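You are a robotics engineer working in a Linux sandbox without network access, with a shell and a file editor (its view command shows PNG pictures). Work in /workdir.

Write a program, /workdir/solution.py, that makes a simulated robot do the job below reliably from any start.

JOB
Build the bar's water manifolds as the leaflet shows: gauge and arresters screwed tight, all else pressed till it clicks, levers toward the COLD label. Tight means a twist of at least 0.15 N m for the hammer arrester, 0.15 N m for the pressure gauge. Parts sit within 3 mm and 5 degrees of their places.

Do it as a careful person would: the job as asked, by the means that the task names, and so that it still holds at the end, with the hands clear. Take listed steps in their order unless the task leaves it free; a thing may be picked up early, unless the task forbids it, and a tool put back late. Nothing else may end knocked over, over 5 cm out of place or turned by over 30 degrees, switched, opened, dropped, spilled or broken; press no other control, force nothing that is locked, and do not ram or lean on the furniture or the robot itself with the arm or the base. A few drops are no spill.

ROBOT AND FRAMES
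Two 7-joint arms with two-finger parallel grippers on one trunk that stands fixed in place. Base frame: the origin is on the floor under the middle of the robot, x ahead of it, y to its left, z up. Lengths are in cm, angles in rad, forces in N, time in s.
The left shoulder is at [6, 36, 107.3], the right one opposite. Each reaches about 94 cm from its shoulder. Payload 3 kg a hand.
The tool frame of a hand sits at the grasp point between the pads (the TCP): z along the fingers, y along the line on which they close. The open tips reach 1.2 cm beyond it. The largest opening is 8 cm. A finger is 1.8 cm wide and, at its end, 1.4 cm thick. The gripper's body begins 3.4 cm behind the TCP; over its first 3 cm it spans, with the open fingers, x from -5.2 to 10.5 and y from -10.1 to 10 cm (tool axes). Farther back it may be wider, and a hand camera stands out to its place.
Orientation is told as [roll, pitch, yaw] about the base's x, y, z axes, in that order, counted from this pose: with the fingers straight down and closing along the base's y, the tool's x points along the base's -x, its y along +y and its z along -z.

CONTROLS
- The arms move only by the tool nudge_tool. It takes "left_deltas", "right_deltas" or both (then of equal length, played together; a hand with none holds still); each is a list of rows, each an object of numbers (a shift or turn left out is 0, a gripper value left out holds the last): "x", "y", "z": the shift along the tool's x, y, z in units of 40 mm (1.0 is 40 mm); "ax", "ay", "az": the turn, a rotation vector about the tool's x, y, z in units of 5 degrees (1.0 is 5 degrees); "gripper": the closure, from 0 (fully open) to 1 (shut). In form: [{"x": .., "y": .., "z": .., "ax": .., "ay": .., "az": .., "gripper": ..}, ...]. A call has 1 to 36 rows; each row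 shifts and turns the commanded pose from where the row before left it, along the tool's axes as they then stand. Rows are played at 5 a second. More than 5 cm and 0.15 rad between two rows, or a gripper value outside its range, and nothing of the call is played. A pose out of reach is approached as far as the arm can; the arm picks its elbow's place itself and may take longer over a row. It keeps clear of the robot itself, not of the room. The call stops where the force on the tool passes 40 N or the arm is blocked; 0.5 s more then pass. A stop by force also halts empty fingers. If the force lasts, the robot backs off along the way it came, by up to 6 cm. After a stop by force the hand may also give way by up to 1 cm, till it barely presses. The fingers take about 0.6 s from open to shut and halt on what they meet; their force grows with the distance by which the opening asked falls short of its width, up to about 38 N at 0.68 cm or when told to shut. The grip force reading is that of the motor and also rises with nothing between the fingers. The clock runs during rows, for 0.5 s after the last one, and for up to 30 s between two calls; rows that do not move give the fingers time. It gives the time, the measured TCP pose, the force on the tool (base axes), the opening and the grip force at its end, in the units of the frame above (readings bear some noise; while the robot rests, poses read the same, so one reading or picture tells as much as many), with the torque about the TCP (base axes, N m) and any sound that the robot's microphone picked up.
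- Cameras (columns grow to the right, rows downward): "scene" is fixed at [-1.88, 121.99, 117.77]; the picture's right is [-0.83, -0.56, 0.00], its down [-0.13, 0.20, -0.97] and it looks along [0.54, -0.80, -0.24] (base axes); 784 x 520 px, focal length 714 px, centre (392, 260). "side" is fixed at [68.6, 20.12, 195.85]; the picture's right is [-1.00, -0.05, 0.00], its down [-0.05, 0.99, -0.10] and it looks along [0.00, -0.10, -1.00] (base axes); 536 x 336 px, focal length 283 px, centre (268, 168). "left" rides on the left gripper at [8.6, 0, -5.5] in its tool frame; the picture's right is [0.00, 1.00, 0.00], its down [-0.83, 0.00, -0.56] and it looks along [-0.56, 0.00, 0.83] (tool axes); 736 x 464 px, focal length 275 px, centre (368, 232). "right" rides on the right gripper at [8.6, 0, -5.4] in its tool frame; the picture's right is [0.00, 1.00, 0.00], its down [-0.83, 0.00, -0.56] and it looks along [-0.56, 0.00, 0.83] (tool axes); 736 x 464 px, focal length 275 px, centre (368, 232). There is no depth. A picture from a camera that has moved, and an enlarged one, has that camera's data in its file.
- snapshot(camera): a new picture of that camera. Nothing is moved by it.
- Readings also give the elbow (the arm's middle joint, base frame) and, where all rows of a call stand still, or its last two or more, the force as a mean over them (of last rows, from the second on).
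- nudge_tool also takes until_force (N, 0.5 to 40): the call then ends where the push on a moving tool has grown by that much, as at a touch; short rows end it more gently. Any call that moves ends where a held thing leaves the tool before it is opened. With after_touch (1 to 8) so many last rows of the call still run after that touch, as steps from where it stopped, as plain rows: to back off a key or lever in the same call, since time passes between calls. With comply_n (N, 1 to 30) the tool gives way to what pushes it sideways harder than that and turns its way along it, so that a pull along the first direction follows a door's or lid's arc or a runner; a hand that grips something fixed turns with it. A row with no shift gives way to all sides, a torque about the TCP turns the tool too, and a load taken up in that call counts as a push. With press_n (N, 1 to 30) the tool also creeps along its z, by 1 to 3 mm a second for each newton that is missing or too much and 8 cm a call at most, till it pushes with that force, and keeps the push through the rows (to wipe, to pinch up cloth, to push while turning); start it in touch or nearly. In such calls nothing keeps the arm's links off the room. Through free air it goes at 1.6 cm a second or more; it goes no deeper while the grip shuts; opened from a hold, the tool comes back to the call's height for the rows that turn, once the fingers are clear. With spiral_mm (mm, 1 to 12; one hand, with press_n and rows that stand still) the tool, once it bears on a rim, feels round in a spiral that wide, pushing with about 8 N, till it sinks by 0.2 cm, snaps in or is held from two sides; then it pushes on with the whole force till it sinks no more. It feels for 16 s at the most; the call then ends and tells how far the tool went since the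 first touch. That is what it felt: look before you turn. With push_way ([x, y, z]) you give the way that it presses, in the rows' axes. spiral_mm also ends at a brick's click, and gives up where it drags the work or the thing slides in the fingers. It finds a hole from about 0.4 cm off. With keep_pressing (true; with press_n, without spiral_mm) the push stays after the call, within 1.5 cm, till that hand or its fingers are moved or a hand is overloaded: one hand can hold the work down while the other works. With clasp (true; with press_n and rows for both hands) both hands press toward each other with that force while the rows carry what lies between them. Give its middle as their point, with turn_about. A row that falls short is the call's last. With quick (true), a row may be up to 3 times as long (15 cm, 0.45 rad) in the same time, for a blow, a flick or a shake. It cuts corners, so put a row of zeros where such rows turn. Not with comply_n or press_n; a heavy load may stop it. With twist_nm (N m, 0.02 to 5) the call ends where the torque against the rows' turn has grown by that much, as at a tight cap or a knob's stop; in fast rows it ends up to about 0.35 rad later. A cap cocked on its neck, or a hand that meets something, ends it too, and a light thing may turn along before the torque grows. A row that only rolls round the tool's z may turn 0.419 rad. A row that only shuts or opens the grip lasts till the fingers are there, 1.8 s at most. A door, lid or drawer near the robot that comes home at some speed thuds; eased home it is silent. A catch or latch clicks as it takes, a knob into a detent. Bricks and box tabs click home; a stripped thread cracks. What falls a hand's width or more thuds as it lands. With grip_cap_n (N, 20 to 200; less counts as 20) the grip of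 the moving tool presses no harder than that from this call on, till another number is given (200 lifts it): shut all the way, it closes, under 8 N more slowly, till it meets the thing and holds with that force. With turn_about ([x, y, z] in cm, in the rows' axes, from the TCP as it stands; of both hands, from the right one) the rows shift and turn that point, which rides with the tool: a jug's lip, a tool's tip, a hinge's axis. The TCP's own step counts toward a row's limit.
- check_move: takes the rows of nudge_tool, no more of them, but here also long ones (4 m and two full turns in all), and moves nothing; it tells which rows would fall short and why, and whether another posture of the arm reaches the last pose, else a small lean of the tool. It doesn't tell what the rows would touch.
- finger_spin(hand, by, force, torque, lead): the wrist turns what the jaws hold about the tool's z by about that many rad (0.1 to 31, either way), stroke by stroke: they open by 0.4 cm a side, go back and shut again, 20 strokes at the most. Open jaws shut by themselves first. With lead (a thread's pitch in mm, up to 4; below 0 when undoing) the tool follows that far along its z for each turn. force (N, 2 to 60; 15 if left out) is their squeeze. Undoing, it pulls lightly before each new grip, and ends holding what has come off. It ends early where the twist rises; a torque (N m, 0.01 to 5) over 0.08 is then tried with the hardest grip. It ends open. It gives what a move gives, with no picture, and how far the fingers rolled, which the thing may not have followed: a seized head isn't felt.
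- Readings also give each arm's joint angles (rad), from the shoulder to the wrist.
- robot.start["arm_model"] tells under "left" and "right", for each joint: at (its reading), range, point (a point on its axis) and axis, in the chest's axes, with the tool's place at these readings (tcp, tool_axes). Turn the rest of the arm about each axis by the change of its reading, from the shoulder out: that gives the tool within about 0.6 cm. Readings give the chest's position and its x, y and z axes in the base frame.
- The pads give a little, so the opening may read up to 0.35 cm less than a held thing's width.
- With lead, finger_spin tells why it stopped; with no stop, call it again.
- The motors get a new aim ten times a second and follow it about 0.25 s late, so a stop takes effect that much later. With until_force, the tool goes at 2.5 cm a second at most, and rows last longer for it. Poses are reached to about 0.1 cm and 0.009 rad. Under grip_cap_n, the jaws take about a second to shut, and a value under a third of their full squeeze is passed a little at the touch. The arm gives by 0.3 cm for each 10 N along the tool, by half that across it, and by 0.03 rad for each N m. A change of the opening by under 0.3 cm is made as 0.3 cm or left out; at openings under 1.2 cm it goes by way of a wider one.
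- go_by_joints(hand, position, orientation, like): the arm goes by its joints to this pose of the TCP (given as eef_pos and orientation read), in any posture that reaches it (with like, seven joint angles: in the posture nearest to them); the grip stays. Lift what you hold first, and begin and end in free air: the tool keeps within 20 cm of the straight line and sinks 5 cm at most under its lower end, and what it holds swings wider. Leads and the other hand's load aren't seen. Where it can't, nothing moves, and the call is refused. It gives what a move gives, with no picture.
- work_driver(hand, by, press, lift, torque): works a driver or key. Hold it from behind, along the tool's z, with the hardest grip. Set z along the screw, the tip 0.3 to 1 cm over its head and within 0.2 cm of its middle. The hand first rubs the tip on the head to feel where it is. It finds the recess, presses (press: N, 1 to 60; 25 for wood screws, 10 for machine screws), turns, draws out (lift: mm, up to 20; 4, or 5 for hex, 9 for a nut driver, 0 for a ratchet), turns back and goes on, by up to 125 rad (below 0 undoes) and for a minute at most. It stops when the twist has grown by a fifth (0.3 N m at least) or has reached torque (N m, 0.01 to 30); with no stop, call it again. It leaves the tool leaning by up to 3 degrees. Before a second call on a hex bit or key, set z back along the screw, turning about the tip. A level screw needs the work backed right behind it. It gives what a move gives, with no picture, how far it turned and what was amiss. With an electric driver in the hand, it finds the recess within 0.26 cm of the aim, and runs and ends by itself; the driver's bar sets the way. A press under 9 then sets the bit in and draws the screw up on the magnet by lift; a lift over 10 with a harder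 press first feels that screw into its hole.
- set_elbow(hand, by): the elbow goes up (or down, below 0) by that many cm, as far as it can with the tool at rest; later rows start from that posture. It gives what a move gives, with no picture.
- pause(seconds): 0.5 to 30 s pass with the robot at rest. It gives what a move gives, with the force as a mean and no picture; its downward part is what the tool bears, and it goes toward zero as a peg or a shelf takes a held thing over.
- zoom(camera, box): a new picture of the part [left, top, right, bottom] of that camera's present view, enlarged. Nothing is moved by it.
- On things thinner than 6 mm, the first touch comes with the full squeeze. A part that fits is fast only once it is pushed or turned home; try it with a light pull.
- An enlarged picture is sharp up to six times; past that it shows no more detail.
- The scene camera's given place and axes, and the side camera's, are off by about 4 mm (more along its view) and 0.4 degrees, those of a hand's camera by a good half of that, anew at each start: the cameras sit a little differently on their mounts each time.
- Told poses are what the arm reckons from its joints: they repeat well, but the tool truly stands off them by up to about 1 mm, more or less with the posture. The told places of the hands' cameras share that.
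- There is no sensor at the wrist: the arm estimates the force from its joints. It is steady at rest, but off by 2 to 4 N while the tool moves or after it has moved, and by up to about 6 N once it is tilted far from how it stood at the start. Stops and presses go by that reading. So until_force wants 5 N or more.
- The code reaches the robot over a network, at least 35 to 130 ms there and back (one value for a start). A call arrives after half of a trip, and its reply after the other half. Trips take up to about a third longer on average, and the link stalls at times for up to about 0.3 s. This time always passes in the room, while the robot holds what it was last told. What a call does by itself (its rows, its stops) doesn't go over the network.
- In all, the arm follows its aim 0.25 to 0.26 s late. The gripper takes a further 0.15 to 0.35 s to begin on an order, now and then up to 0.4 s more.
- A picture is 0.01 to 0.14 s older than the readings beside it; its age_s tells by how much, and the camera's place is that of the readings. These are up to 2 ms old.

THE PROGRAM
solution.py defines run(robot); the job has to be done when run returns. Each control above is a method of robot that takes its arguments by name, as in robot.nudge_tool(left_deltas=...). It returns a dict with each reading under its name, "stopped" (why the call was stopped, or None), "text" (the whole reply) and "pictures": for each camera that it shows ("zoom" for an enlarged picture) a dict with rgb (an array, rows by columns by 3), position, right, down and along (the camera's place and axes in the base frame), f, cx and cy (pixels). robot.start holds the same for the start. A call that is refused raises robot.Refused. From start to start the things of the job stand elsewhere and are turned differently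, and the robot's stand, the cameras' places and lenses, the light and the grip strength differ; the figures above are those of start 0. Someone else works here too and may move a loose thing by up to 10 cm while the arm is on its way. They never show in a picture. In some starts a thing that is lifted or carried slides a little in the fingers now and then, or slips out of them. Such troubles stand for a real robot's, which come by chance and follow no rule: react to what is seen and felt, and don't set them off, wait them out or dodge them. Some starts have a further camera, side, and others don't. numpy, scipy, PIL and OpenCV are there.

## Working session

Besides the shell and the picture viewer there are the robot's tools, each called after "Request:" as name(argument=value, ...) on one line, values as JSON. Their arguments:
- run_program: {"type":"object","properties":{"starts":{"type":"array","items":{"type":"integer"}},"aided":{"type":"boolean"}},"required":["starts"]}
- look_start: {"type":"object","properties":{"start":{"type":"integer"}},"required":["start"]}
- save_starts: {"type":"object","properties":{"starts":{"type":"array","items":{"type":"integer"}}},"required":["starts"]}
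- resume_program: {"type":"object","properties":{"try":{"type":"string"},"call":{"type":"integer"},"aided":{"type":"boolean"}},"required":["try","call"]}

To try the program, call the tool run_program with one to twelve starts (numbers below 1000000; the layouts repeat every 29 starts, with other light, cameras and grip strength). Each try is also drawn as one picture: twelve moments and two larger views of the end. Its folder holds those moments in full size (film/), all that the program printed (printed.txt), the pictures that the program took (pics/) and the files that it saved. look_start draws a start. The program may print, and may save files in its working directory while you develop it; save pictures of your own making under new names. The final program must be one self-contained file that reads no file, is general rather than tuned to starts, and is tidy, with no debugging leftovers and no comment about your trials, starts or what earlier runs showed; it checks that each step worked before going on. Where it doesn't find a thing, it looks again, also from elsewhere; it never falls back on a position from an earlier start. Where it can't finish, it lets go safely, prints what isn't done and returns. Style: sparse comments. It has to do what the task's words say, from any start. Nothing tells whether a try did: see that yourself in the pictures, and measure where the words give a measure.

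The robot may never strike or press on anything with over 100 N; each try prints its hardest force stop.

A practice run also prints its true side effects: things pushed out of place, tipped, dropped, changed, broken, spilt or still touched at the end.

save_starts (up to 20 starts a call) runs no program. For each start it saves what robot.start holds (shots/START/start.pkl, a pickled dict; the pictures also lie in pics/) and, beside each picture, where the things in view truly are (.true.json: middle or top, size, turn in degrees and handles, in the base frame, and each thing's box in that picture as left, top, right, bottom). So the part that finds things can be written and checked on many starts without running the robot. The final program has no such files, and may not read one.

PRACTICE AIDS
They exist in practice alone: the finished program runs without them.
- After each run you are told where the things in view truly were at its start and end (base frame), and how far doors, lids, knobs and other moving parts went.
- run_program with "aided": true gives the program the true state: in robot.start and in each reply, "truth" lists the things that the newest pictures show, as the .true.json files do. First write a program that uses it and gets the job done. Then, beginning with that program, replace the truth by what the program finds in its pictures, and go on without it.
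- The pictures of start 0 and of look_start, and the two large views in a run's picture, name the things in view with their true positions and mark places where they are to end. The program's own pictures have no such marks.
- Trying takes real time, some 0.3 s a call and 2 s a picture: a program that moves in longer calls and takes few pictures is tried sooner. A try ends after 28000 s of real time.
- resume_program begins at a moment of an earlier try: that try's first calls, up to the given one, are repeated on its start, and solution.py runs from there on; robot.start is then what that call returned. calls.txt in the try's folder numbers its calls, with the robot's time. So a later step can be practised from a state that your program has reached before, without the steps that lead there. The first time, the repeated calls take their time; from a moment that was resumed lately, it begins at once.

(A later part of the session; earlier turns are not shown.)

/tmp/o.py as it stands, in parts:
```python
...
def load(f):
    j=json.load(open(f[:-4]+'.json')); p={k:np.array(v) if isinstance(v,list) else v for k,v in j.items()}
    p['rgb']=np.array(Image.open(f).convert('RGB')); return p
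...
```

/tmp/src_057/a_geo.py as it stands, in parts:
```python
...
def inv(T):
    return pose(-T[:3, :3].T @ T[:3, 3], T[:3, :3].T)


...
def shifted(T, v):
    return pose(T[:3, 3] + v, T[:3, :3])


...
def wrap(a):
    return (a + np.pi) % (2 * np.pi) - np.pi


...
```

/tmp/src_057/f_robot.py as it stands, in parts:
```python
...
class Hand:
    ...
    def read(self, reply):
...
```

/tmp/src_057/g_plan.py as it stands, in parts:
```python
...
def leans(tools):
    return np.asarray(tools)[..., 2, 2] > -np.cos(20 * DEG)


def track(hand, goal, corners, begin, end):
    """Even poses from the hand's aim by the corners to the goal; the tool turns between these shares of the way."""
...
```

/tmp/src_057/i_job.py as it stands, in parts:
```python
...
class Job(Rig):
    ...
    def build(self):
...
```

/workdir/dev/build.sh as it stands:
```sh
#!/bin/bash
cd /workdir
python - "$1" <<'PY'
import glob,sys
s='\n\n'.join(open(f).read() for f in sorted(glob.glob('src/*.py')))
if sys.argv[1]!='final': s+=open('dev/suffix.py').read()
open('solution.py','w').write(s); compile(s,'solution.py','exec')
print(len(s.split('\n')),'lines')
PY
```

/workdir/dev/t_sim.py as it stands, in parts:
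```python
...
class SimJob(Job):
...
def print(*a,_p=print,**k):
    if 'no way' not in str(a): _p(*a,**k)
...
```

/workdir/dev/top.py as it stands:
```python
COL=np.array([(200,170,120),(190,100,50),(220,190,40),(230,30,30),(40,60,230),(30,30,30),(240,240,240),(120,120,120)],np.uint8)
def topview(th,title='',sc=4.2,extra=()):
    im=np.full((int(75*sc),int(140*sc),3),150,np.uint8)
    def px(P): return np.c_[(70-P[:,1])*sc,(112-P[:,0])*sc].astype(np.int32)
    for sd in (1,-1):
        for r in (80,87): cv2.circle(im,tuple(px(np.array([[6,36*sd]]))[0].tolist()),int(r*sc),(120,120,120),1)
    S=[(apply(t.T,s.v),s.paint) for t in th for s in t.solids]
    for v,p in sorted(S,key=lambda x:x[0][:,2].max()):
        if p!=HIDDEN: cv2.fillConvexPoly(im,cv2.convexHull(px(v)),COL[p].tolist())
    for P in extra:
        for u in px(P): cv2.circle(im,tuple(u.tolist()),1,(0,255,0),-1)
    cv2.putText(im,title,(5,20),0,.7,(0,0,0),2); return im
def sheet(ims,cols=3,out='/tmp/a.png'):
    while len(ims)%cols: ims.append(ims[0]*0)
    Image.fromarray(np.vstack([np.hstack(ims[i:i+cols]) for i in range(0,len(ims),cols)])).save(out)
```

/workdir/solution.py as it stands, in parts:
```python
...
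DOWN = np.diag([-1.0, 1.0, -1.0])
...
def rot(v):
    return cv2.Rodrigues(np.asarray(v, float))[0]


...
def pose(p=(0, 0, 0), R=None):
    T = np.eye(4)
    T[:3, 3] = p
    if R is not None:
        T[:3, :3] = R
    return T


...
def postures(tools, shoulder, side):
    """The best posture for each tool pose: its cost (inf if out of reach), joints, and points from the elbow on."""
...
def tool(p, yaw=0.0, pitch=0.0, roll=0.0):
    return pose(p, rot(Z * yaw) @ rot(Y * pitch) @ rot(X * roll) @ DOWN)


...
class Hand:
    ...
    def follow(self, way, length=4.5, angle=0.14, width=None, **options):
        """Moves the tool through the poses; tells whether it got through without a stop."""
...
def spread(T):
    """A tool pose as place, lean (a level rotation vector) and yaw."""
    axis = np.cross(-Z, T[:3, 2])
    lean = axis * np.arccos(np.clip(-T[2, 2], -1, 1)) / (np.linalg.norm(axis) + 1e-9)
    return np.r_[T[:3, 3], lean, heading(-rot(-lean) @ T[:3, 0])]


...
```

```bash
cd /workdir; dev/build.sh final >/dev/null; cat >> solution.py <<'E'


def run(robot):
    np.set_printoptions(precision=2, suppress=True)
    def P(r): return np.array(r['left_eef_pos']), np.array(r['left_orientation']), np.array(r['left_joint angles']), r['left_width'], r['stopped'], r['clock']
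    import pickle
    s0 = pickle.load(open('/workdir/shots/0/start.pkl', 'rb'))
    class R:
        start = {**s0, **robot.start, 'pictures': s0['pictures']}; Refused = robot.Refused
        def __getattr__(s, n): return getattr(robot, n)
    h = Hand(R(), 'left'); h.shoulder = sh = pickle.load(open('/workdir/runs/053_start140/state_71.pkl', 'rb'))['hands'][0][2]
    print(h.joints, spread(h.pose))
    def attempt():
        G = pose((53.4, -13.8, 104), rot(np.array([0.27, -1.01, 0])) @ rot(Z * -2.88) @ DOWN)
        for name, goal in ('goal', G), ('plain', tool((60, 40, 110))), ('plain2', tool((66, 18, 110))), ('here down', tool(h.pose[:3, 3])):
            c, q, _ = postures(goal[None], sh, 1)
            o = Rotation.from_matrix(goal[:3, :3] @ DOWN.T).as_euler('xyz')
            try:
                r = robot.go_by_joints(hand='left', position=goal[:3, 3].tolist(), orientation=o.tolist(), like=q[0].tolist())
                print(name, 'OK', c, q[0], P(r)); return True
            except robot.Refused as e:
                print(name, 'refused')
    s = spread(h.pose)
    for k in 0.66, 0.33, 0:
        h.follow([pose(s[:3], rot(s[3:6] * k) @ rot(Z * s[6]) @ DOWN)], 2.5)
        print(k, h.joints, spread(h.pose), h.width, h.stopped)
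        if attempt(): return
E
```

```text
(no output)
```

Request:
resume_program(try="057_start140", call=106)

```text
start 140: the program ran to its end; ended at 206 s after 15 calls; force stops 0; side effects: wm hot is still touched; picture: runs/059_start140/film.png
truly, at the start (base frame, cm): manifold board middle [67.6, -2.5, 75.3], turned -85.0 degrees; hot manifold middle [85.1, 40.5, 75.8], turned -98.0 degrees; hot valve middle [54.3, 45.9, 75.1], turned 107.0 degrees; pipe stub middle [78.3, -26.9, 79.0], turned -71.0 degrees; hot valve middle [53.0, 25.4, 75.1], turned -109.0 degrees; pipe stub middle [74.5, -34.5, 79.0], turned -71.0 degrees; hot valve middle [71.6, 43.8, 75.1], turned -65.0 degrees; pipe stub middle [82.1, -38.3, 79.0], turned -71.0 degrees; hammer arrester middle [51.1, -33.6, 75.3], turned 3.0 degrees; cold manifold middle [52.6, -0.3, 77.3], turned -86.0 degrees; cold valve middle [62.0, 32.9, 75.1], turned -56.0 degrees; pipe stub middle [72.6, -28.8, 79.0], turned -71.0 degrees; cold valve middle [48.8, 19.7, 75.1], turned 57.0 degrees; pipe stub middle [80.2, -32.6, 79.0], turned -71.0 degrees; cold valve middle [77.0, 24.0, 75.1], turned -87.0 degrees; pipe stub middle [76.4, -40.2, 79.0], turned -71.0 degrees
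truly, at the end (base frame, cm): manifold board middle [67.6, -2.5, 75.3], turned -85.0 degrees; hot manifold middle [57.1, -11.8, 110.6], turned 136.0 degrees; hot valve middle [54.3, 45.9, 75.1], turned 107.0 degrees; pipe stub middle [78.3, -26.9, 79.0], turned -71.0 degrees; hot valve middle [53.0, 25.4, 75.1], turned -109.0 degrees; pipe stub middle [74.5, -34.5, 79.0], turned -71.0 degrees; hot valve middle [71.6, 43.8, 75.1], turned -65.0 degrees; pipe stub middle [82.1, -38.3, 79.0], turned -71.0 degrees; hammer arrester middle [51.1, -33.6, 75.3], turned 3.0 degrees; cold manifold middle [63.6, -2.8, 79.1], turned -85.0 degrees; cold valve middle [62.0, 32.9, 75.1], turned -56.0 degrees; pipe stub middle [72.6, -28.8, 79.0], turned -71.0 degrees; cold valve middle [48.8, 19.7, 75.1], turned 57.0 degrees; pipe stub middle [80.2, -32.6, 79.0], turned -71.0 degrees; cold valve middle [77.0, 23.9, 75.1], turned -87.0 degrees; pipe stub middle [76.4, -40.2, 79.0], turned -71.0 degrees
[ 1.72  0.82 -1.01  1.46  2.59 -0.58 -3.62] [ 55.57  -9.43 110.12  -0.02  -1.13   0.    -1.99]
0.66 [ 1.71  0.81 -1.    1.46  2.59 -0.58 -3.63] [ 55.54  -9.32 110.07  -0.02  -1.12   0.    -1.99] 1.55 
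goal refused
plain refused
plain2 refused
here down refused
0.33 [ 1.71  0.79 -0.99  1.48  2.59 -0.57 -3.64] [ 55.54  -9.19 110.01  -0.03  -1.11   0.    -2.  ] 1.55 
goal refused
plain refused
plain2 refused
here down refused
0 [ 1.7   0.77 -0.97  1.48  2.59 -0.57 -3.66] [ 55.52  -9.09 109.96  -0.05  -1.09   0.    -2.01] 1.55 
goal refused
plain refused
plain2 refused
here down refused
```

```bash
cd /workdir; dev/build.sh >/dev/null; grep -n "^def \|^class " src/g_plan.py; sed -n '/^def rate/,/^def slides/p' src/g_plan.py
```

```text
12:def hull_points(solids, pitch):
26:def finger_points(openings):
31:def opening(grip):
35:def clear_of(kind, G, width):
41:def grasps(at, spins, leans, height, lying):
51:def pinch(rest, handle, yaw, roll, pitch, width):
59:def valve_grips():
72:def manifold_grips(kind, middle, clamps):
90:def round_grips(kind, width, lying, top, lower, most):
100:def far_grips(family):
115:def handles(part):
131:def free_grips(part):
154:class Ground:
183:def rate(hand, tools, openings, ground, bare):
201:def variants(part):
212:def layings(part):
218:def grips(part):
222:def sensible(tools):
226:def rated(part, pairs, hands, things):
237:def free_holds(part, some, hands, things, count):
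242:def holds(part, hands, things, anyhow=False):
257:def moves(options, goals, costs, ground):
276:def brink(part, area):
283:def as_it_hangs(part):
287:def spots(part, rests, ground, area, merit, count=16):
305:def distances(hand, points):
309:class Route:
397:def inner_area(points):
404:def clearances(things):
408:def berth(board, rack, hands, fixed, loose, area):
428:def pushes(part, way):
439:def slides(part, hands, things, area):
470:def detour(hand, part, start, end, things, area):
484:def spread(T):
491:def leans(tools):
495:def track(hand, goal, corners, begin, end):
511:def raised(hand, line, ground, points):
537:def path(hand, goal, ground, points, corners=()):
def rate(hand, tools, openings, ground, bare):
    """The cost of each tool pose: inf where it is out of reach or meets something (the fingers: something on bare)."""
    cost, openings = np.full(len(tools), np.inf), np.broadcast_to(openings, len(tools))
    within = np.flatnonzero(np.linalg.norm(tools[:, :3, 3] - 20.7 * tools[:, :3, 2] - hand.shoulder, axis=1) < 81)
    for i in np.array_split(within, len(within) // 400 + 1):
        tips = apply_each(tools[i], finger_points(openings[i]))
        fits = bare.room(tips, 0.25) > 0.1
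        i, tight = i[fits], bare.room(tips[fits], 0.75) < 0
        body = apply_each(tools[i], BODY)
        fits = ground.room(body, 0.75) > 0.45
        i, tight = i[fits], 0.6 * tight[fits] + 0.4 * np.clip(1.5 - ground.room(body[fits], 1.5), 0, 2)
        strain, _, balls = postures(tools[i], hand.shoulder, hand.side)
        room = ground.arm_room(balls)
        crowded = 0.3 * np.clip(6 - ground.room(balls, 8.5), 0, 3) + 4 * np.maximum(0, 0.6 - room)
        cost[i] = np.where(room > 0, strain + tight + crowded, np.inf)
    return cost + 0.8 * (1 - tools[:, 2, 2] ** 2) + 6 * np.maximum(0, 0.62 + tools[:, 2, 2])


def variants(part):
    """The poses that a part may be taken to have; a lying round part is turned as in its rest first."""
    T, axis = part.T, part.T[:3, 2]
    if part.family not in ROUND:
        return [T]
    if abs(axis[2]) > 0.8:
        return [T @ turn(Z * spin) for spin in SPINS]
    level = pose(T[:3, 3], np.c_[np.cross(unit(np.cross(Z, axis)), axis), unit(np.cross(Z, axis)), axis])
    return [level, level @ turn(Z * np.pi)]


def layings(part):
    """The ways to lay the part on its side."""
    rests = RESTS[part.family][1:3]
    return [rests[0], rests[0] @ turn(Z * np.pi)] if part.family in ROUND else rests


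def grips(part):
    return GRIPS.get(part.kind) or GRIPS[part.family]


def sensible(tools):
    return (tools[..., 2, 2] < -0.3) & (np.abs(tools[..., 2, 1]) < 0.3)


def rated(part, pairs, hands, things):
    """Those of these (pose of the part, grip) that a hand can take, as moves without a goal, cheapest first."""
    bare, ground, found = Ground(things), Ground(things + [part]), []
    options = [Move(None, part, nudged(T @ g.tool, np.r_[0, 0, 0, Z * g.skew]), inv(g.tool), g, None, g.cost)
               for T, g in pairs]
    for hand in hands if options else ():
        costs = rate(hand, np.array([m.grasp for m in options]), [opening(m.grip) for m in options], ground, bare)
        found += [m._replace(hand=hand, cost=m.cost + c) for m, c in zip(options, costs) if c < np.inf]
    return sorted(found, key=lambda m: m.cost)


def free_holds(part, some, hands, things, count):
    found = rated(part, [(part.T, g) for g in some], hands, things)
    return list(islice((m for m in found if clear_of(part.kind, m.grip.tool, m.grip.width)), count))


def holds(part, hands, things, anyhow=False):
    """The ways to take hold of the part and lift it, cheapest first."""
    def usable(poses, some):
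        return rated(part, [(T, g) for T, g in product(poses, some) if sensible(T @ g.tool)], hands, things)

    found = usable(variants(part), grips(part))
    if not any(m.cost < 2.5 for m in found) and abs(part.T[2, 2]) < 0.8:
        found += usable(variants(part)[:1], far_grips(part.family))
    if anyhow and not any(m.cost < 4 for m in found):
        part_as_laid = part.at(variants(part)[0])
        some = [g for g in free_grips(part_as_laid) if g.cost < 7 and sensible(part_as_laid.T @ g.tool)]
        found += [m._replace(part=part) for m in free_holds(part_as_laid, some, hands, things, 150)]
    return sorted(found, key=lambda m: m.cost)


def moves(options, goals, costs, ground):
    """The best move to each of the goals that has one, cheapest first."""
    goals, costs = np.reshape(goals, (-1, 4, 4)), np.ravel(costs)
    best, tried, worked = [None] * len(goals), set(), []
    for option in options:
        tools, key = goals @ inv(option.held), (option.hand, id(option.grip))
        i = np.flatnonzero(sensible(tools) & (costs < np.inf))
        if len(i) and key not in tried and worked.count(option.hand) < 6:
            tried.add(key)
            total = rate(option.hand, tools[i], option.grip.width + option.grip.slack, ground, ground)
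            total += option.cost + costs[i]
            total += 0.15 * np.arccos(np.clip(tools[i, :3, 0] @ option.grasp[:3, 0], -1, 1))
            worked += [option.hand] * int(total.min() < np.inf)
            for k, cost in zip(i, total):
                if cost < (best[k].cost if best[k] else np.inf):
                    best[k] = option._replace(goal=goals[k], cost=cost)
    return sorted(filter(None, best), key=lambda m: m.cost)


def brink(part, area):
    """For each cell: the danger that the part, let fall there, leaves the bench."""
    inward = ndimage.distance_transform_edt(area) - ndimage.distance_transform_edt(~area)
    rolls = part.family in ("arrester", "stub")
    return np.maximum(0, (18 if rolls else 9) - inward.reshape(-1) * Ground.CELL) ** 2 / 50


def as_it_hangs(part):
    return pose(Z * (part.T[2, 3] - apply(part.T, part.cloud)[:, 2].min()), part.T[:3, :3])


def spots(part, rests, ground, area, merit, count=16):
    """Poses (place by turn) in which the part can rest on free bench inside area, and their costs."""
    free = area & (ground.maps[0.25] < BENCH + 0.1)
    space = (ndimage.distance_transform_edt(free) * Ground.CELL).reshape(-1)
    cells = np.argwhere(free[::8, ::8]) * 8 * Ground.CELL + Ground.LO
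    cells = np.c_[cells, np.full(len(cells), BENCH)]
    turned = [turn(Z * yaw) @ rest for rest in rests for yaw in SPINS]
    turned = [shifted(T, -part.at(T).middle() * (1, 1, 0)) for T in turned]
    room = np.array([space[Ground.index(cells[:, None] + apply(T, part.probes[::4]))].min(1) for T in turned]).T
    cost = np.where(room > 1.2, 0.05 * np.maximum(0, 6 - room) ** 2, np.inf)
    cost += (merit(cells) + 0.7 * brink(part, area)[Ground.index(cells)])[:, None]
    rank, chosen = cost.min(1), []
    while len(chosen) < count and rank.min() < np.inf:
        chosen.append(rank.argmin())
        rank[np.linalg.norm(cells - cells[chosen[-1]], axis=1) < 6] = np.inf
    return np.reshape([[shifted(T, cells[i]) for T in turned] for i in chosen], (-1, len(turned), 4, 4)), cost[chosen]


def distances(hand, points):
    return np.linalg.norm(points[..., :2] - hand.shoulder[:2], axis=-1)


class Route:
    """The ways from the bench to some seats, for one part among things that stay where they are."""

    def __init__(self, part, seats, hands, things, area):
        self.part, self.hands, self.things, self.ground, self.area = part, hands, things, Ground(things), area
        self.seats = np.array([T @ turn(Z * a) for T in seats for a in (SPINS if part.family in ROUND else [0])])
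        last = [(rate(hand, self.seats @ g.tool, opening(g), self.ground, self.ground).min() + g.cost, hand, g)
                for hand, g in product(hands, grips(part)) if g.fits]
        self.last = sorted((f for f in last if f[0] < np.inf), key=lambda f: f[0])

    def places(self, options, rests, count):
        def merit(cells):
            reach = [np.min([np.maximum(0, np.abs(distances(h, cells) - 60) - 10) for h in hands or self.hands], 0)
                     for hands in ({m.hand for m in options}, {f[1] for f in self.last[:6]})]
            come, go = (np.linalg.norm(cells - p, axis=1) for p in (self.part.middle(), self.seats[:, :3, 3].mean(0)))
            return 0.1 * sum(reach) + 0.01 * (come + go) + 0.1 * np.maximum(0, 24 - go)

        return spots(self.part, rests, self.ground, self.area, merit, count if options else 0)

    def onward(self, goals, ways):
        """For each goal, the cost of going on from there by the best of these (cost, hand, grip)."""
        best = np.full(goals.shape[:-2], np.inf)
        for cost, hand, grip in ways:
            tools = goals @ grip.tool
            i = sensible(tools)
            best[i] = np.minimum(best[i], cost + rate(hand, tools[i], opening(grip), self.ground, self.ground))
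        return best

    def direct(self, options):
        """The best move to a seat; far seats come first, so that later parts need not be lifted over them."""
        fitting = {(hand, id(grip)) for _, hand, grip in self.last}
        options = [m for m in options if (m.hand, id(m.grip)) in fitting]
        way = np.linalg.norm(self.seats[:, :2, 3] - self.part.middle()[:2], axis=1)
        return moves(options, self.seats, 0.06 * (way.max() - way), self.ground)[:1]

    def upright(self, options, count=16):
        """The best move that stands the part where it can be taken to a seat."""
        goals, costs = self.places(options, RESTS[self.part.family][:1], count)
        onward = self.onward(goals, [f for hand in self.hands for f in [f for f in self.last if f[1] is hand][:5]])
        if self.part.family in ROUND:
            onward = onward.min(1, keepdims=True)
        return moves(options, goals, costs + onward + EXTRA_MOVE, self.ground)[:1]

    def lying(self, options):
        """The best move that lays the part where it can be stood up."""
        goals, costs = self.places(options, layings(self.part), 10)
        raising = [g for g in grips(self.part) if g.cost < 0.7 and -0.7 < g.tool[2, 2] < -0.45]
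        if self.part.family in ROUND:
            raising += [g._replace(tool=turn(Z * np.pi) @ g.tool) for g in raising]
        onward = self.onward(goals, [(g.cost, hand, g) for hand, g in product(self.hands, raising)])
        found = [m for m in moves(options, goals, costs + onward, self.ground) if not near(m.goal, self.part.T, 4, 40)]
        for move in found[:4]:
            for then in self.upright(holds(self.part.at(move.goal), self.hands, self.things), 8):
                return [move._replace(cost=move.cost + then.cost)]
        return []

    def best(self, options):
        """The first move of the cheapest way to a seat."""
        found = []
        for way, enough in (self.direct, 4), (self.upright, 7), (self.lying, 0):
            found = sorted(found + way(options), key=lambda m: m.cost)
            if found and found[0].cost < enough:
                break
        return found[:1]

    def roomy(self, options):
        """Moves that leave the part, resting in any way, well clear of other things; those with a way on first."""
        space = clearances(self.things)

        def merit(cells):
            reach = np.min([np.abs(distances(hand, cells) - 60) for hand in self.hands], 0)
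            return 0.1 * np.maximum(0, reach - 10) + 0.4 * np.maximum(0, 14 - space[Ground.index(cells)])

        rests = RESTS[self.part.family][::3] + layings(self.part)
        found = moves(options, *spots(self.part, rests, self.ground, self.area, merit), self.ground)
        if options and not found:
            rests = [as_it_hangs(self.part.at(options[0].grasp @ options[0].held))]
            return [], moves(options, *spots(self.part, rests, self.ground, self.area, merit), self.ground)
        for move in found[:80:10]:
            for then in self.best(holds(self.part.at(move.goal), self.hands, self.things)):
                return [move._replace(cost=move.cost + then.cost + EXTRA_MOVE)], found
        return [], found

    def aside(self, options):
        """The best move that leaves the part on free bench."""
        return self.upright(options) or self.lying(options) or sum(self.roomy(options), [])[:1]


def inner_area(points):
    """The convex hull of the points less a margin, as a mask like Ground's."""
    cells = ((points[:, :2] - Ground.LO) / Ground.CELL).astype(np.int32)
    hull = cv2.fillConvexPoly(np.zeros(Ground.SHAPE, np.uint8), cv2.convexHull(cells[:, ::-1].copy()), 1)
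    return ndimage.distance_transform_edt(hull) * Ground.CELL > 3


def clearances(things):
    return (ndimage.distance_transform_edt(Ground(things).maps[0.25] < BENCH + 0.1) * Ground.CELL).reshape(-1)


def berth(board, rack, hands, fixed, loose, area):
    """How the board has to be shifted for the rack's hand to reach all outlets, and for any hand all nipples."""
    shifts = np.array([(x, y, 0.0) for x in range(-26, 9, 2) for y in range(-24, 25, 2)])
    outlets, nipples = (apply(board.T, [T[:3, 3] for kind in kinds for T in SEATS[kind]]) + shifts[:, None]
                        for kinds in (("cold stub", "hot stub"), ("arrester", "gauge")))
    hand = min(hands, key=lambda h: distances(h, rack.T[:3, 3]))
    reach = np.maximum(distances(hand, outlets).max(1), np.min([distances(h, nipples) for h in hands], 0).max(1))
    length = np.linalg.norm(shifts, axis=1)
    if reach[length.argmin()] < 77.5:
        return np.zeros(3)
    plate = apply(board.T, [(x, y, 0) for x in np.linspace(-18, 18, 19) for y in np.linspace(-8.5, 8.5, 7)])
    sweep = Ground.index(plate + shifts[:, None, None] * np.linspace(0, 1, 9)[:, None, None])
    space = clearances(fixed)[sweep].min(2)
    cost = 0.5 * np.maximum(0, reach - 75) + 0.04 * length + 0.3 * np.maximum(0, 5 - space[:, -1])
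    cost += sum(0.4 * (clearances([t])[sweep].min((1, 2)) < 2.5) for t in loose)
    core = apply(board.T, list(product((-13, 13), (-4, 4), [0]))) + shifts[:, None]
    safe = area.reshape(-1)[Ground.index(core)].all(1) & (space.min(1) > np.minimum(2.5, space[:, 0] - 0.3))
    return shifts[np.where(safe & (length > 3) | (length == 0), cost, np.inf).argmin()]


def pushes(part, way):
    """Poses of the tool with its shut fingertips just behind the part."""
    points, axis = apply(part.T, part.cloud), part.T[:3, 0 if part.family == "manifold" else 2]
    low = points[points[:, 2] < points[:, 2].min() + 2.6]
    rear = low[low @ way < (low @ way).min() + 0.3].mean(0)
    for aside, quarter, pitch in product((0, -0.7, 0.7), range(4), np.arange(-2, 3) * 18 * DEG):
        tip = rear - 2.3 * way + aside * np.cross(Z, way)
        lift = 1.2 * np.cos(pitch) + 0.9 * abs(np.sin(pitch)) - 0.35
        yield tool(tip + Z * lift, heading(axis) + quarter * np.pi / 2, pitch)


def slides(part, hands, things, area):
```

```bash
cd /workdir; cat dev/why.py | head -50; for r in 045 046 047 050 053; do grep -H "MOVE.*manifold" runs/${r}_*/log.txt | grep -v "lean 0>0" | sed 's/runs\///; s/\/log.txt://; s/  */ /g' | cut -c1-150; done | head -70
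```

```text
import sys
_a=sys.argv[1:]; sys.argv=sys.argv[:1]
exec(open('/workdir/dev/t_sim.py').read()); exec(open('/workdir/dev/top.py').read())
class Stop(Exception): pass
def why(j,part,n=6):
    things=j.others(part); bare,ground=Ground(things),Ground(things+[part]); rows=[]
    for poses, some in (variants(part), grips(part)), (variants(part)[:1], far_grips(part.family)):
        for T,g in product(poses,some):
            G=nudged(T@g.tool,np.r_[0,0,0,Z*g.skew])
            if not sensible(T@g.tool): continue
            for h in j.hands:
                c,q,b=postures(G[None],h.shoulder,h.side)
                if c[0]<np.inf:
                    r=[bare.room(apply(G,finger_points([opening(g)])[0]),.25)-.1,ground.room(apply(G,BODY),.75)-.45,ground.arm_room(b)[0]-.5]
                    rows.append((min(r),h.name[0],'lean %.0f roll %.0f skew %.0f w %.1f strain %.1f'%(np.arccos(-G[2,2])/DEG,np.arcsin(G[2,1])/DEG,g.skew/DEG,g.width,c[0]),G[:3,3].round(1),np.round(r,1)))
    print(' ',part.kind,part.middle(),'dist',[round(float(distances(h,part.middle())),1) for h in j.hands],'reachable grips',len(rows))
    for r in sorted(rows,key=lambda r:-r[0])[:n]: print('    ',*r[1:])
def load_state(f):
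    st=pickle.load(open(f,'rb')); j=SimJob(0); j.n=0
    j.things=[Thing(k,T) for k,T,_ in st['things']]
    j.strays={t for t,x in zip(j.things,st.get('strays',())) if x}
    j.leaflet,j.board,j.rack=(next(t for t in j.things if t.kind==k) for k in ('leaflet','board','rack'))
    j.area=np.unpackbits(st['area'])[:Ground.SHAPE[0]*Ground.SHAPE[1]].reshape(Ground.SHAPE)>0
    for k,idx in st['done'].items():
        for i in idx: j.board.add(Thing(k),SEATS[k][i])
        j.open[k]=[s for i,s in enumerate(SEATS[k]) if i not in idx]
    return j
if __name__=='__main__':
  ims=[]
  for s in _a:
    j=SimJob(int(s)) if s.isdigit() else load_state(s); j.n=0
    def ub(parts,old=j.unblock):
        m=old(parts)
        if m: return m
        print(s,j.log)
        for p in parts: why(j,p)
        raise Stop
    j.unblock=ub
    try: j.build()
    except Stop: pass
    ims.append(topview(j.things,s[-20:]))
  sheet(ims,3)
045_start100 48 120.6 MOVE left hot manifold [74.6 38.37 75.8 ] -> [77.2 38. 74. ] lean 30>60 skew 0 cost 4.4
045_start100 62 146.4 MOVE left hot manifold [74.01 38.01 76.49] -> [76.55 3.81 75.8 ] lean 12>12 skew 0 cost 0.6
045_start101 133 287.0 MOVE left hot manifold [54.01 21.93 75.8 ] -> [58.91 59.17 74. ] lean 18>72 skew 0 cost 6.6
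045_start101 150 317.4 MOVE left hot manifold [62.01 60.07 76.49] -> [74.03 4.94 75.8 ] lean 12>12 skew 0 cost 0.7
045_start82 52 136.8 MOVE left hot manifold [85.96 40.51 75.8 ] -> [ 54. -19.2 74. ] lean 42>48 skew 0 cost 5.9
045_start89 62 139.3 MOVE left hot manifold [79.03 34.39 75.8 ] -> [ 54.83 -15.09 74. ] lean 30>60 skew 0 cost 6.7
045_start89 78 172.3 MOVE left hot manifold [78.94 34.49 75.8 ] -> [ 54. -15.2 74. ] lean 42>48 skew 0 cost 7.0
045_start89 96 211.2 MOVE left hot manifold [78.96 34.65 75.8 ] -> [ 54.83 -15.09 74. ] lean 30>60 skew 0 cost 7.0
045_start92 46 112.2 MOVE left hot manifold [89.61 47.75 75.8 ] -> [68.91 57.17 74. ] lean 42>48 skew 0 cost 6.3
045_start92 62 136.5 MOVE left hot manifold [72.09 57.99 76.49] -> [77.5 10.11 75.8 ] lean 12>12 skew 0 cost 0.7
045_start93 75 162.9 MOVE left hot manifold [69.16 32.15 75.8 ] -> [ 56.83 -17.09 74. ] lean 24>66 skew 0 cost 6.5
045_start94 104 238.9 MOVE left hot manifold [83.57 23.79 75.8 ] -> [ 56.83 -21.09 74. ] lean 30>60 skew 0 cost 6.1
045_start95 45 117.5 MOVE left hot manifold [64.5 58.15 75.8 ] -> [61.6 42.77 74. ] lean 30>60 skew 0 cost 5.1
045_start96 107 235.5 MOVE left hot manifold [93.88 44.82 75.8 ] -> [70.91 37.17 74. ] lean 42>48 skew 0 cost 5.4
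045_start96 122 266.2 MOVE left hot manifold [74.02 38.09 76.49] -> [73.87 5.11 75.8 ] lean 12>12 skew 0 cost 0.7
045_start97 31 76.1 MOVE left cold manifold [55.66 0.51 76.47] -> [76.53 4.74 75.8 ] lean 12>12 skew 0 cost 0.5
045_start97 61 144.3 MOVE left hot manifold [74.1 43.99 75.8 ] -> [70.91 40.83 74. ] lean 30>60 skew 0 cost 4.9
045_start98 45 111.4 MOVE left cold manifold [56.86 4.54 76.47] -> [75.8 4.64 75.8 ] lean 12>12 skew 0 cost 0.5
045_start99 48 111.1 MOVE left hot manifold [83.69 9.2 75.8 ] -> [67.23 37.6 74. ] lean 24>66 skew 0 cost 6.3
045_start99 63 138.3 MOVE left hot manifold [70.06 35.97 76.49] -> [72.91 -2.18 75.8 ] lean 12>12 skew 0 cost 0.7
046_start102 50 116.6 MOVE left hot manifold [91.81 37.38 75.8 ] -> [75.57 47.74 75.8 ] lean 12>12 skew 0 cost 9.1
046_start102 64 143.2 MOVE left hot manifold [74.04 43.98 75.8 ] -> [70.8 42. 74. ] lean 36>54 skew 0 cost 5.3
046_start102 78 168.9 MOVE left hot manifold [74.03 41.96 76.49] -> [77.5 3.38 75.8 ] lean 24>24 skew 0 cost 1.1
046_start103 44 111.2 MOVE right cold manifold [52.77 -1.92 76.47] -> [75.23 -0.86 75.8 ] lean 12>12 skew 0 cost 0.5
046_start103 61 149.0 MOVE left hot manifold [61.68 47.68 75.8 ] -> [62.8 44. 74. ] lean 42>48 skew 0 cost 3.8
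046_start104 47 109.6 MOVE left hot manifold [80.89 30.61 75.8 ] -> [64. -5.2 74. ] lean 36>54 skew 0 cost 7.6
046_start104 61 135.3 MOVE right hot manifold [64.05 -2. 76.49] -> [84.84 -6.65 75.8 ] lean 24>24 skew 0 cost 1.2
046_start105 47 113.3 MOVE left hot manifold [93.08 25.81 75.8 ] -> [72.8 38.49 75.8 ] lean 24>24 skew 0 cost 10.5
046_start105 60 138.7 MOVE left hot manifold [76.05 35.98 75.8 ] -> [72.8 36. 74. ] lean 30>60 skew 0 cost 6.1
046_start105 73 160.4 MOVE left hot manifold [76.04 35.98 76.49] -> [73.73 -2.28 75.8 ] lean 24>24 skew 0 cost 1.1
046_start106 88 176.3 MOVE left hot manifold [81.03 50.24 75.8 ] -> [77.09 46.83 74. ] lean 30>60 skew 0 cost 4.4
046_start107 57 142.3 MOVE left hot manifold [91.76 48.47 75.8 ] -> [66.83 6.91 74. ] lean 48>42 skew 0 cost 7.7
046_start107 70 168.3 MOVE left hot manifold [66.02 9.95 76.49] -> [86.47 15.82 75.8 ] lean 24>24 skew 0 cost 1.6
046_start108 29 69.8 MOVE left hot manifold [85.02 13.45 75.8 ] -> [69.2 61.51 75.8 ] lean 30>30 skew 0 cost 10.7
046_start108 100 197.5 MOVE left hot manifold [72.07 64.01 75.8 ] -> [58.91 61.17 74. ] lean 30>60 skew 0 cost 5.2
046_start109 65 147.4 MOVE left hot manifold [90.39 41.51 75.8 ] -> [75.2 51.51 75.8 ] lean 24>24 skew 0 cost 8.3
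046_start109 78 169.6 MOVE left hot manifold [72. 54.03 75.8 ] -> [62.91 54.83 74. ] lean 42>48 skew 0 cost 3.6
046_start110 74 165.8 MOVE right hot manifold [54.01 22. 75.8 ] -> [53.17 18.91 74. ] lean 30>60 skew 0 cost 5.2
046_start111 48 116.5 MOVE left hot manifold [85.95 40.34 75.8 ] -> [ 54. -19.2 74. ] lean 42>48 skew 0 cost 5.9
046_start112 47 111.7 MOVE left hot manifold [79.44 43.07 75.8 ] -> [72.8 38. 74. ] lean 36>54 skew 0 cost 4.3
046_start113 71 149.4 MOVE left hot manifold [89.48 45.03 75.8 ] -> [59.57 33.74 75.8 ] lean 12>12 skew 0 cost 8.3
046_start113 84 171.4 MOVE right hot manifold [58.01 30.03 75.8 ] -> [56.83 24.91 74. ] lean 42>48 skew 0 cost 4.4
046_start113 99 203.6 MOVE left hot manifold [56.07 27.97 76.49] -> [78.72 14.31 75.8 ] lean 12>12 skew 0 cost 0.8
047_start114 88 170.5 MOVE left hot manifold [85.62 28.97 75.8 ] -> [56. 13.2 74. ] lean 48>42 skew 0 cost 6.1
047_start115 47 111.7 MOVE left hot manifold [67.87 47.12 75.8 ] -> [70.77 47.6 74. ] lean 30>60 skew 0 cost 5.2
047_start115 60 137.2 MOVE left hot manifold [67.91 46.04 76.49] -> [79.92 2.93 75.8 ] lean 12>12 skew 0 cost 1.4
047_start116 72 157.6 MOVE left hot manifold [94.36 38.77 75.8 ] -> [72.47 53.75 75.8 ] lean 24>24 skew 0 cost 10.7
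047_start116 85 182.3 MOVE left hot manifold [74.08 50.01 75.8 ] -> [73.23 38.4 74. ] lean 30>60 skew 0 cost 6.4
047_start116 100 207.8 MOVE left hot manifold [75.95 39.89 76.49] -> [82.36 3.25 75.8 ] lean 24>24 skew 0 cost 1.6
047_start117 47 110.3 MOVE left hot manifold [82.48 45.33 75.8 ] -> [60.8 68. 74. ] lean 42>48 skew 0 cost 4.3
047_start118 61 139.5 MOVE left hot manifold [78.94 34.71 75.8 ] -> [ 54.83 -19.09 74. ] lean 30>60 skew 0 cost 6.6
047_start118 64 150.0 MOVE left hot manifold [83. 39.38 75.8 ] -> [ 54.83 -19.09 74. ] lean 30>60 skew 0 cost 6.6
047_start119 63 153.4 MOVE left hot manifold [86.56 34.03 75.8 ] -> [54.83 19.09 74. ] lean 30>60 skew 0 cost 5.9
047_start120 63 146.3 MOVE left hot manifold [65.99 57.96 75.8 ] -> [62.8 58. 74. ] lean 42>48 skew 0 cost 3.8
047_start120 76 170.1 MOVE left hot manifold [66.03 58.08 76.49] -> [73.69 4.3 75.8 ] lean 12>12 skew 0 cost 0.6
047_start121 45 110.5 MOVE left hot manifold [89.63 47.76 75.8 ] -> [68.91 57.17 74. ] lean 42>48 skew 0 cost 6.2
047_start121 59 135.3 MOVE left hot manifold [71.94 58.08 76.49] -> [77.58 10.08 75.8 ] lean 12>12 skew 0 cost 0.7
047_start122 74 158.4 MOVE left hot manifold [69.23 32.07 75.8 ] -> [ 56.83 -17.09 74. ] lean 24>66 skew 0 cost 6.5
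047_start123 107 231.3 MOVE left hot manifold [83.4 23.74 75.8 ] -> [ 56.83 -21.09 74. ] lean 30>60 skew 0 cost 6.0
047_start137 31 75.8 MOVE left hot manifold [85.1 13.4 75.8] -> [69.2 61.51 75.8 ] lean 30>30 skew 0 cost 10.8
047_start137 96 213.0 MOVE left hot manifold [65.97 63.93 75.8 ] -> [60.8 64. 74. ] lean 42>48 skew 0 cost 3.8
047_start137 105 239.2 MOVE left hot manifold [61.04 70.09 75.8 ] -> [60.8 64. 74. ] lean 42>48 skew 0 cost 3.8
047_start166 29 75.4 MOVE left hot manifold [85.04 13.37 75.8 ] -> [69.2 61.51 75.8 ] lean 30>30 skew 0 cost 10.7
047_start166 93 193.6 MOVE left hot manifold [66.02 63.95 75.8 ] -> [60.8 64. 74. ] lean 42>48 skew 0 cost 3.8
050_start124 63 121.8 MOVE left hot manifold [64.52 58.29 75.8 ] -> [61.6 42.77 74. ] lean 30>60 skew 0 cost 5.2
050_start125 141 271.8 MOVE left hot manifold [93.81 44.88 75.8 ] -> [70.91 37.17 74. ] lean 42>48 skew 0 cost 5.4
050_start125 162 307.8 MOVE left hot manifold [74.04 38.02 76.49] -> [73.89 5.19 75.8 ] lean 12>12 skew 0 cost 0.7
050_start126 43 80.9 MOVE left cold manifold [55.65 0.5 76.47] -> [76.51 4.68 75.8 ] lean 12>12 skew 0 cost 0.5
050_start126 77 147.4 MOVE left hot manifold [76.07 38.03 75.8 ] -> [70.8 44. 74. ] lean 42>48 skew 0 cost 4.0
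050_start127 64 122.9 MOVE left cold manifold [56.89 4.56 76.47] -> [75.83 4.66 75.8 ] lean 12>12 skew 0 cost 0.5
```

```bash
cd /workdir; cat dev/t_sim.py; sed -n 1,11p src/g_plan.py; sed -n '/^def detour/,/^def spread/p' src/g_plan.py
```

```text
exec(open('/workdir/dev/t_plan.py').read().split("if __name__")[0])
class SimJob(Job):
    def __init__(s,k):
        s.hands=[FH('left'),FH('right')]; s.lost=set(); s.strays=set(); s.things=world(k); s.leaflet,s.board=s.things[:2]; s.rack=[t for t in s.things if t.kind=='rack'][0]
        s.area=np.unpackbits(np.load(f'/workdir/dev/area{k}.npy'))[:460*740].reshape(Ground.SHAPE)>0; s.open={kind:list(v) for kind,v in SEATS.items()}; s.tried=[]; s.log=[]
        for h in s.hands: h.load=None; h.width=8
    def survey(s): pass
    def perform(s,m):
        p=m.part; g=m.goal@inv(m.held); s.strays.discard(p)
        seats=s.open[p.kind]; d=[gap(s.board.T@x,m.goal)[0] for x in seats]
        tag='%s%s%s %.0f>%.0f'%(m.hand.name[0],':'+p.kind[0]+p.family[0],('~%.0f'%(m.grip.skew/DEG) if m.grip.skew else '')+('=' if m.grip.width>6 else '')+('/' if abs(m.grasp[2,1])>.1 and m.grasp[2,3]<77.5 else ''),np.arccos(-m.grasp[2,2])/DEG,np.arccos(-g[2,2])/DEG)
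        if min(d)<1 and m.goal[2,3]>75.5:
            s.things.remove(p); s.board.add(p,seats.pop(int(np.argmin(d)))); tag+=' FIT'
        else: p.T=m.goal; tag+=' up' if m.goal[2,2]>.9 else ' lay'
        if m.cost>2.5 or 'FIT' not in tag or '0>0' not in tag: s.log.append(tag+' %.1f'%m.cost)
        s.n+=1
    def slide(s,m): s.log.append('%s %s %s'%('PULL' if m.grip.width else 'PUSH',m.part.kind,(m.goal-m.part.T)[:2,3])); m.part.T=m.goal
    def drag(s,shift): s.board.T=shifted(s.board.T,shift); s.log.append('DRAG %s'%shift[:2])
def print(*a,_p=print,**k):
    if 'no way' not in str(a): _p(*a,**k)
np.seterr(invalid='ignore')
for k in map(int,sys.argv[1:]):
    j=SimJob(k); j.n=0; t=time.time(); j.build()
    print(k,'moves',j.n,'%.0fs'%(time.time()-t),{a:len(b) for a,b in j.open.items() if b} or 'DONE','|',', '.join(j.log),flush=True)
Grip = namedtuple("Grip", "tool width cost fits skew slack", defaults=(False, 0, 1.5))
Move = namedtuple("Move", "hand part grasp held grip goal cost")
LEANS = (0, 12, 24, 36, 42, 48, 54, 60, 66, 72, 90, 105, 120, 132)
SPINS = np.arange(24) * 15 * DEG
DOWNWARD = pose(R=DOWN)
EXTRA_MOVE = 1.0
# Places along a part's axis where it can be pinched, and its width there.
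SHAFTS = {"arrester": ((0.8, 2, 3.3, 4.1, 4.9, 6, 7.2), 2.52), "valve": ((-2.9, 2.9), 2.45),
          "stub": ((0.6, 2, 3.3, 4.6, 6), 1.56)}


def detour(hand, part, start, end, things, area):
    """Up to two corners on the level way along which a dropped part would come to the least harm."""
    cells = np.indices(Ground.SHAPE).reshape(2, -1).T * Ground.CELL + Ground.LO
    hazard = 1 + brink(part, area) + 0.5 * np.maximum(0, np.abs(distances(hand, cells) - 60) - 17)
    hazard += 3 * np.clip(1 - clearances(things) / 5, 0, 1)
    hazard += 3 * (Ground(things).maps[1.5].reshape(-1) > BENCH + 4.5)
    nodes = np.vstack([start, end, np.argwhere(area[::20, ::20]) * 20 * Ground.CELL + Ground.LO])
    legs = nodes[None] - nodes[:, None]
    along = nodes[:, None, None] + legs[:, :, None] * np.linspace(0, 1, 24)[:, None]
    length = np.linalg.norm(legs, axis=-1)
    cost = hazard[Ground.index(along)].mean(-1) * length + 4 * (length > 0)
    return nodes[list(np.unravel_index((cost[0, :, None] + cost + cost[1]).argmin(), cost.shape))]


def spread(T):
```

```bash
cd /workdir; cat > /tmp/q3.py <<'E'
import sys; A=sys.argv[1:]; sys.argv=sys.argv[:1]
exec(open('/workdir/dev/t_sim.py').read())
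class H: pass
def strain_of(m):
    h=H(); h.shoulder,h.side,h.load=m.hand.shoulder,m.hand.side,m.part
    h.aim=shifted(m.grasp,Z*5); h.joints=postures(h.aim[None],h.shoulder,h.side)[1][0]
    goal=shifted(m.goal@inv(m.held),Z*5)
    l=track(h,goal,(),0,1); c,q,b=postures(l,h.shoulder,h.side)
    return np.abs(np.diff(q[:,4])).max(), q[:,5].min(), c.max(), wrap(spread(goal)[6]-spread(h.aim)[6]), np.linalg.norm((goal-h.aim)[:2,3]), q[0,4], q[-1,4]
old=SimJob.perform
def perform(s,m):
    if leans([m.grasp,m.goal@inv(m.held)]).any():
        s.st.append((m.part.family[:4],m.hand.name[0],m.cost)+strain_of(m))
    old(s,m)
SimJob.perform=perform
for k in map(int,A):
    j=SimJob(k); j.n=0; j.st=[]; t=time.time(); j.build()
    print(k,'moves',j.n,'lean',len(j.st),'%.0fs'%(time.time()-t),{a:len(b) for a,b in j.open.items() if b} or 'DONE',' | '.join('%s %s c%.1f jump %.1f q6 %.2f max %.1f yaw %.1f d %.0f q5 %.1f>%.1f'%x for x in j.st if x[3]+3*max(0,-x[4])>1.5 or x[5]==np.inf),flush=True)
E
(python /tmp/q3.py $(seq 0 14) > /tmp/o1.txt 2>&1 &) ; timeout 560 python /tmp/q3.py $(seq 15 28) > /tmp/o2.txt 2>&1; sleep 20; cat /tmp/o1.txt /tmp/o2.txt | cut -c1-330
```

```text
0 moves 29 lean 12 16s DONE 
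1 moves 27 lean 9 14s DONE 
2 moves 28 lean 9 17s DONE mani l c6.7 jump 1.8 q6 -0.36 max 1.3 yaw -2.2 d 49 q5 0.7>-1.3
3 moves 28 lean 10 16s DONE 
4 moves 29 lean 9 21s DONE 
5 moves 26 lean 9 15s DONE 
6 moves 28 lean 10 18s DONE mani l c6.6 jump 1.8 q6 -0.25 max 1.3 yaw -2.9 d 43 q5 -0.0>-1.2
7 moves 27 lean 9 17s DONE valv l c5.6 jump 1.4 q6 -0.21 max 0.5 yaw -0.0 d 9 q5 0.8>0.3
8 moves 29 lean 12 18s DONE 
9 moves 30 lean 11 22s DONE 
10 moves 28 lean 9 18s DONE valv l c5.6 jump 1.7 q6 -0.36 max 1.2 yaw 0.8 d 4 q5 -1.0>0.1
11 moves 27 lean 9 14s DONE 
12 moves 30 lean 9 23s DONE 
13 moves 28 lean 10 15s DONE 
14 moves 32 lean 10 34s DONE 
15 moves 29 lean 10 17s DONE 
16 moves 31 lean 9 24s DONE 
17 moves 28 lean 12 18s DONE mani l c7.5 jump 1.2 q6 -0.14 max 1.4 yaw 1.5 d 35 q5 -0.5>0.3
18 moves 29 lean 12 21s DONE 
19 moves 28 lean 9 16s DONE 
20 moves 31 lean 12 33s DONE mani l c7.9 jump 1.2 q6 -0.29 max 0.9 yaw -2.1 d 43 q5 0.8>0.2
21 moves 31 lean 10 17s DONE 
22 moves 29 lean 10 19s DONE valv r c4.5 jump 1.4 q6 -0.15 max 0.7 yaw 2.8 d 12 q5 0.3>-1.0
23 moves 30 lean 10 17s DONE 
24 moves 27 lean 9 15s DONE mani l c5.9 jump 0.9 q6 -0.43 max 1.2 yaw -3.0 d 59 q5 -0.3>-0.5
25 moves 27 lean 9 13s DONE 
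26 moves 29 lean 10 17s DONE 
27 moves 28 lean 9 20s DONE 
28 moves 29 lean 9 19s DONE 
```

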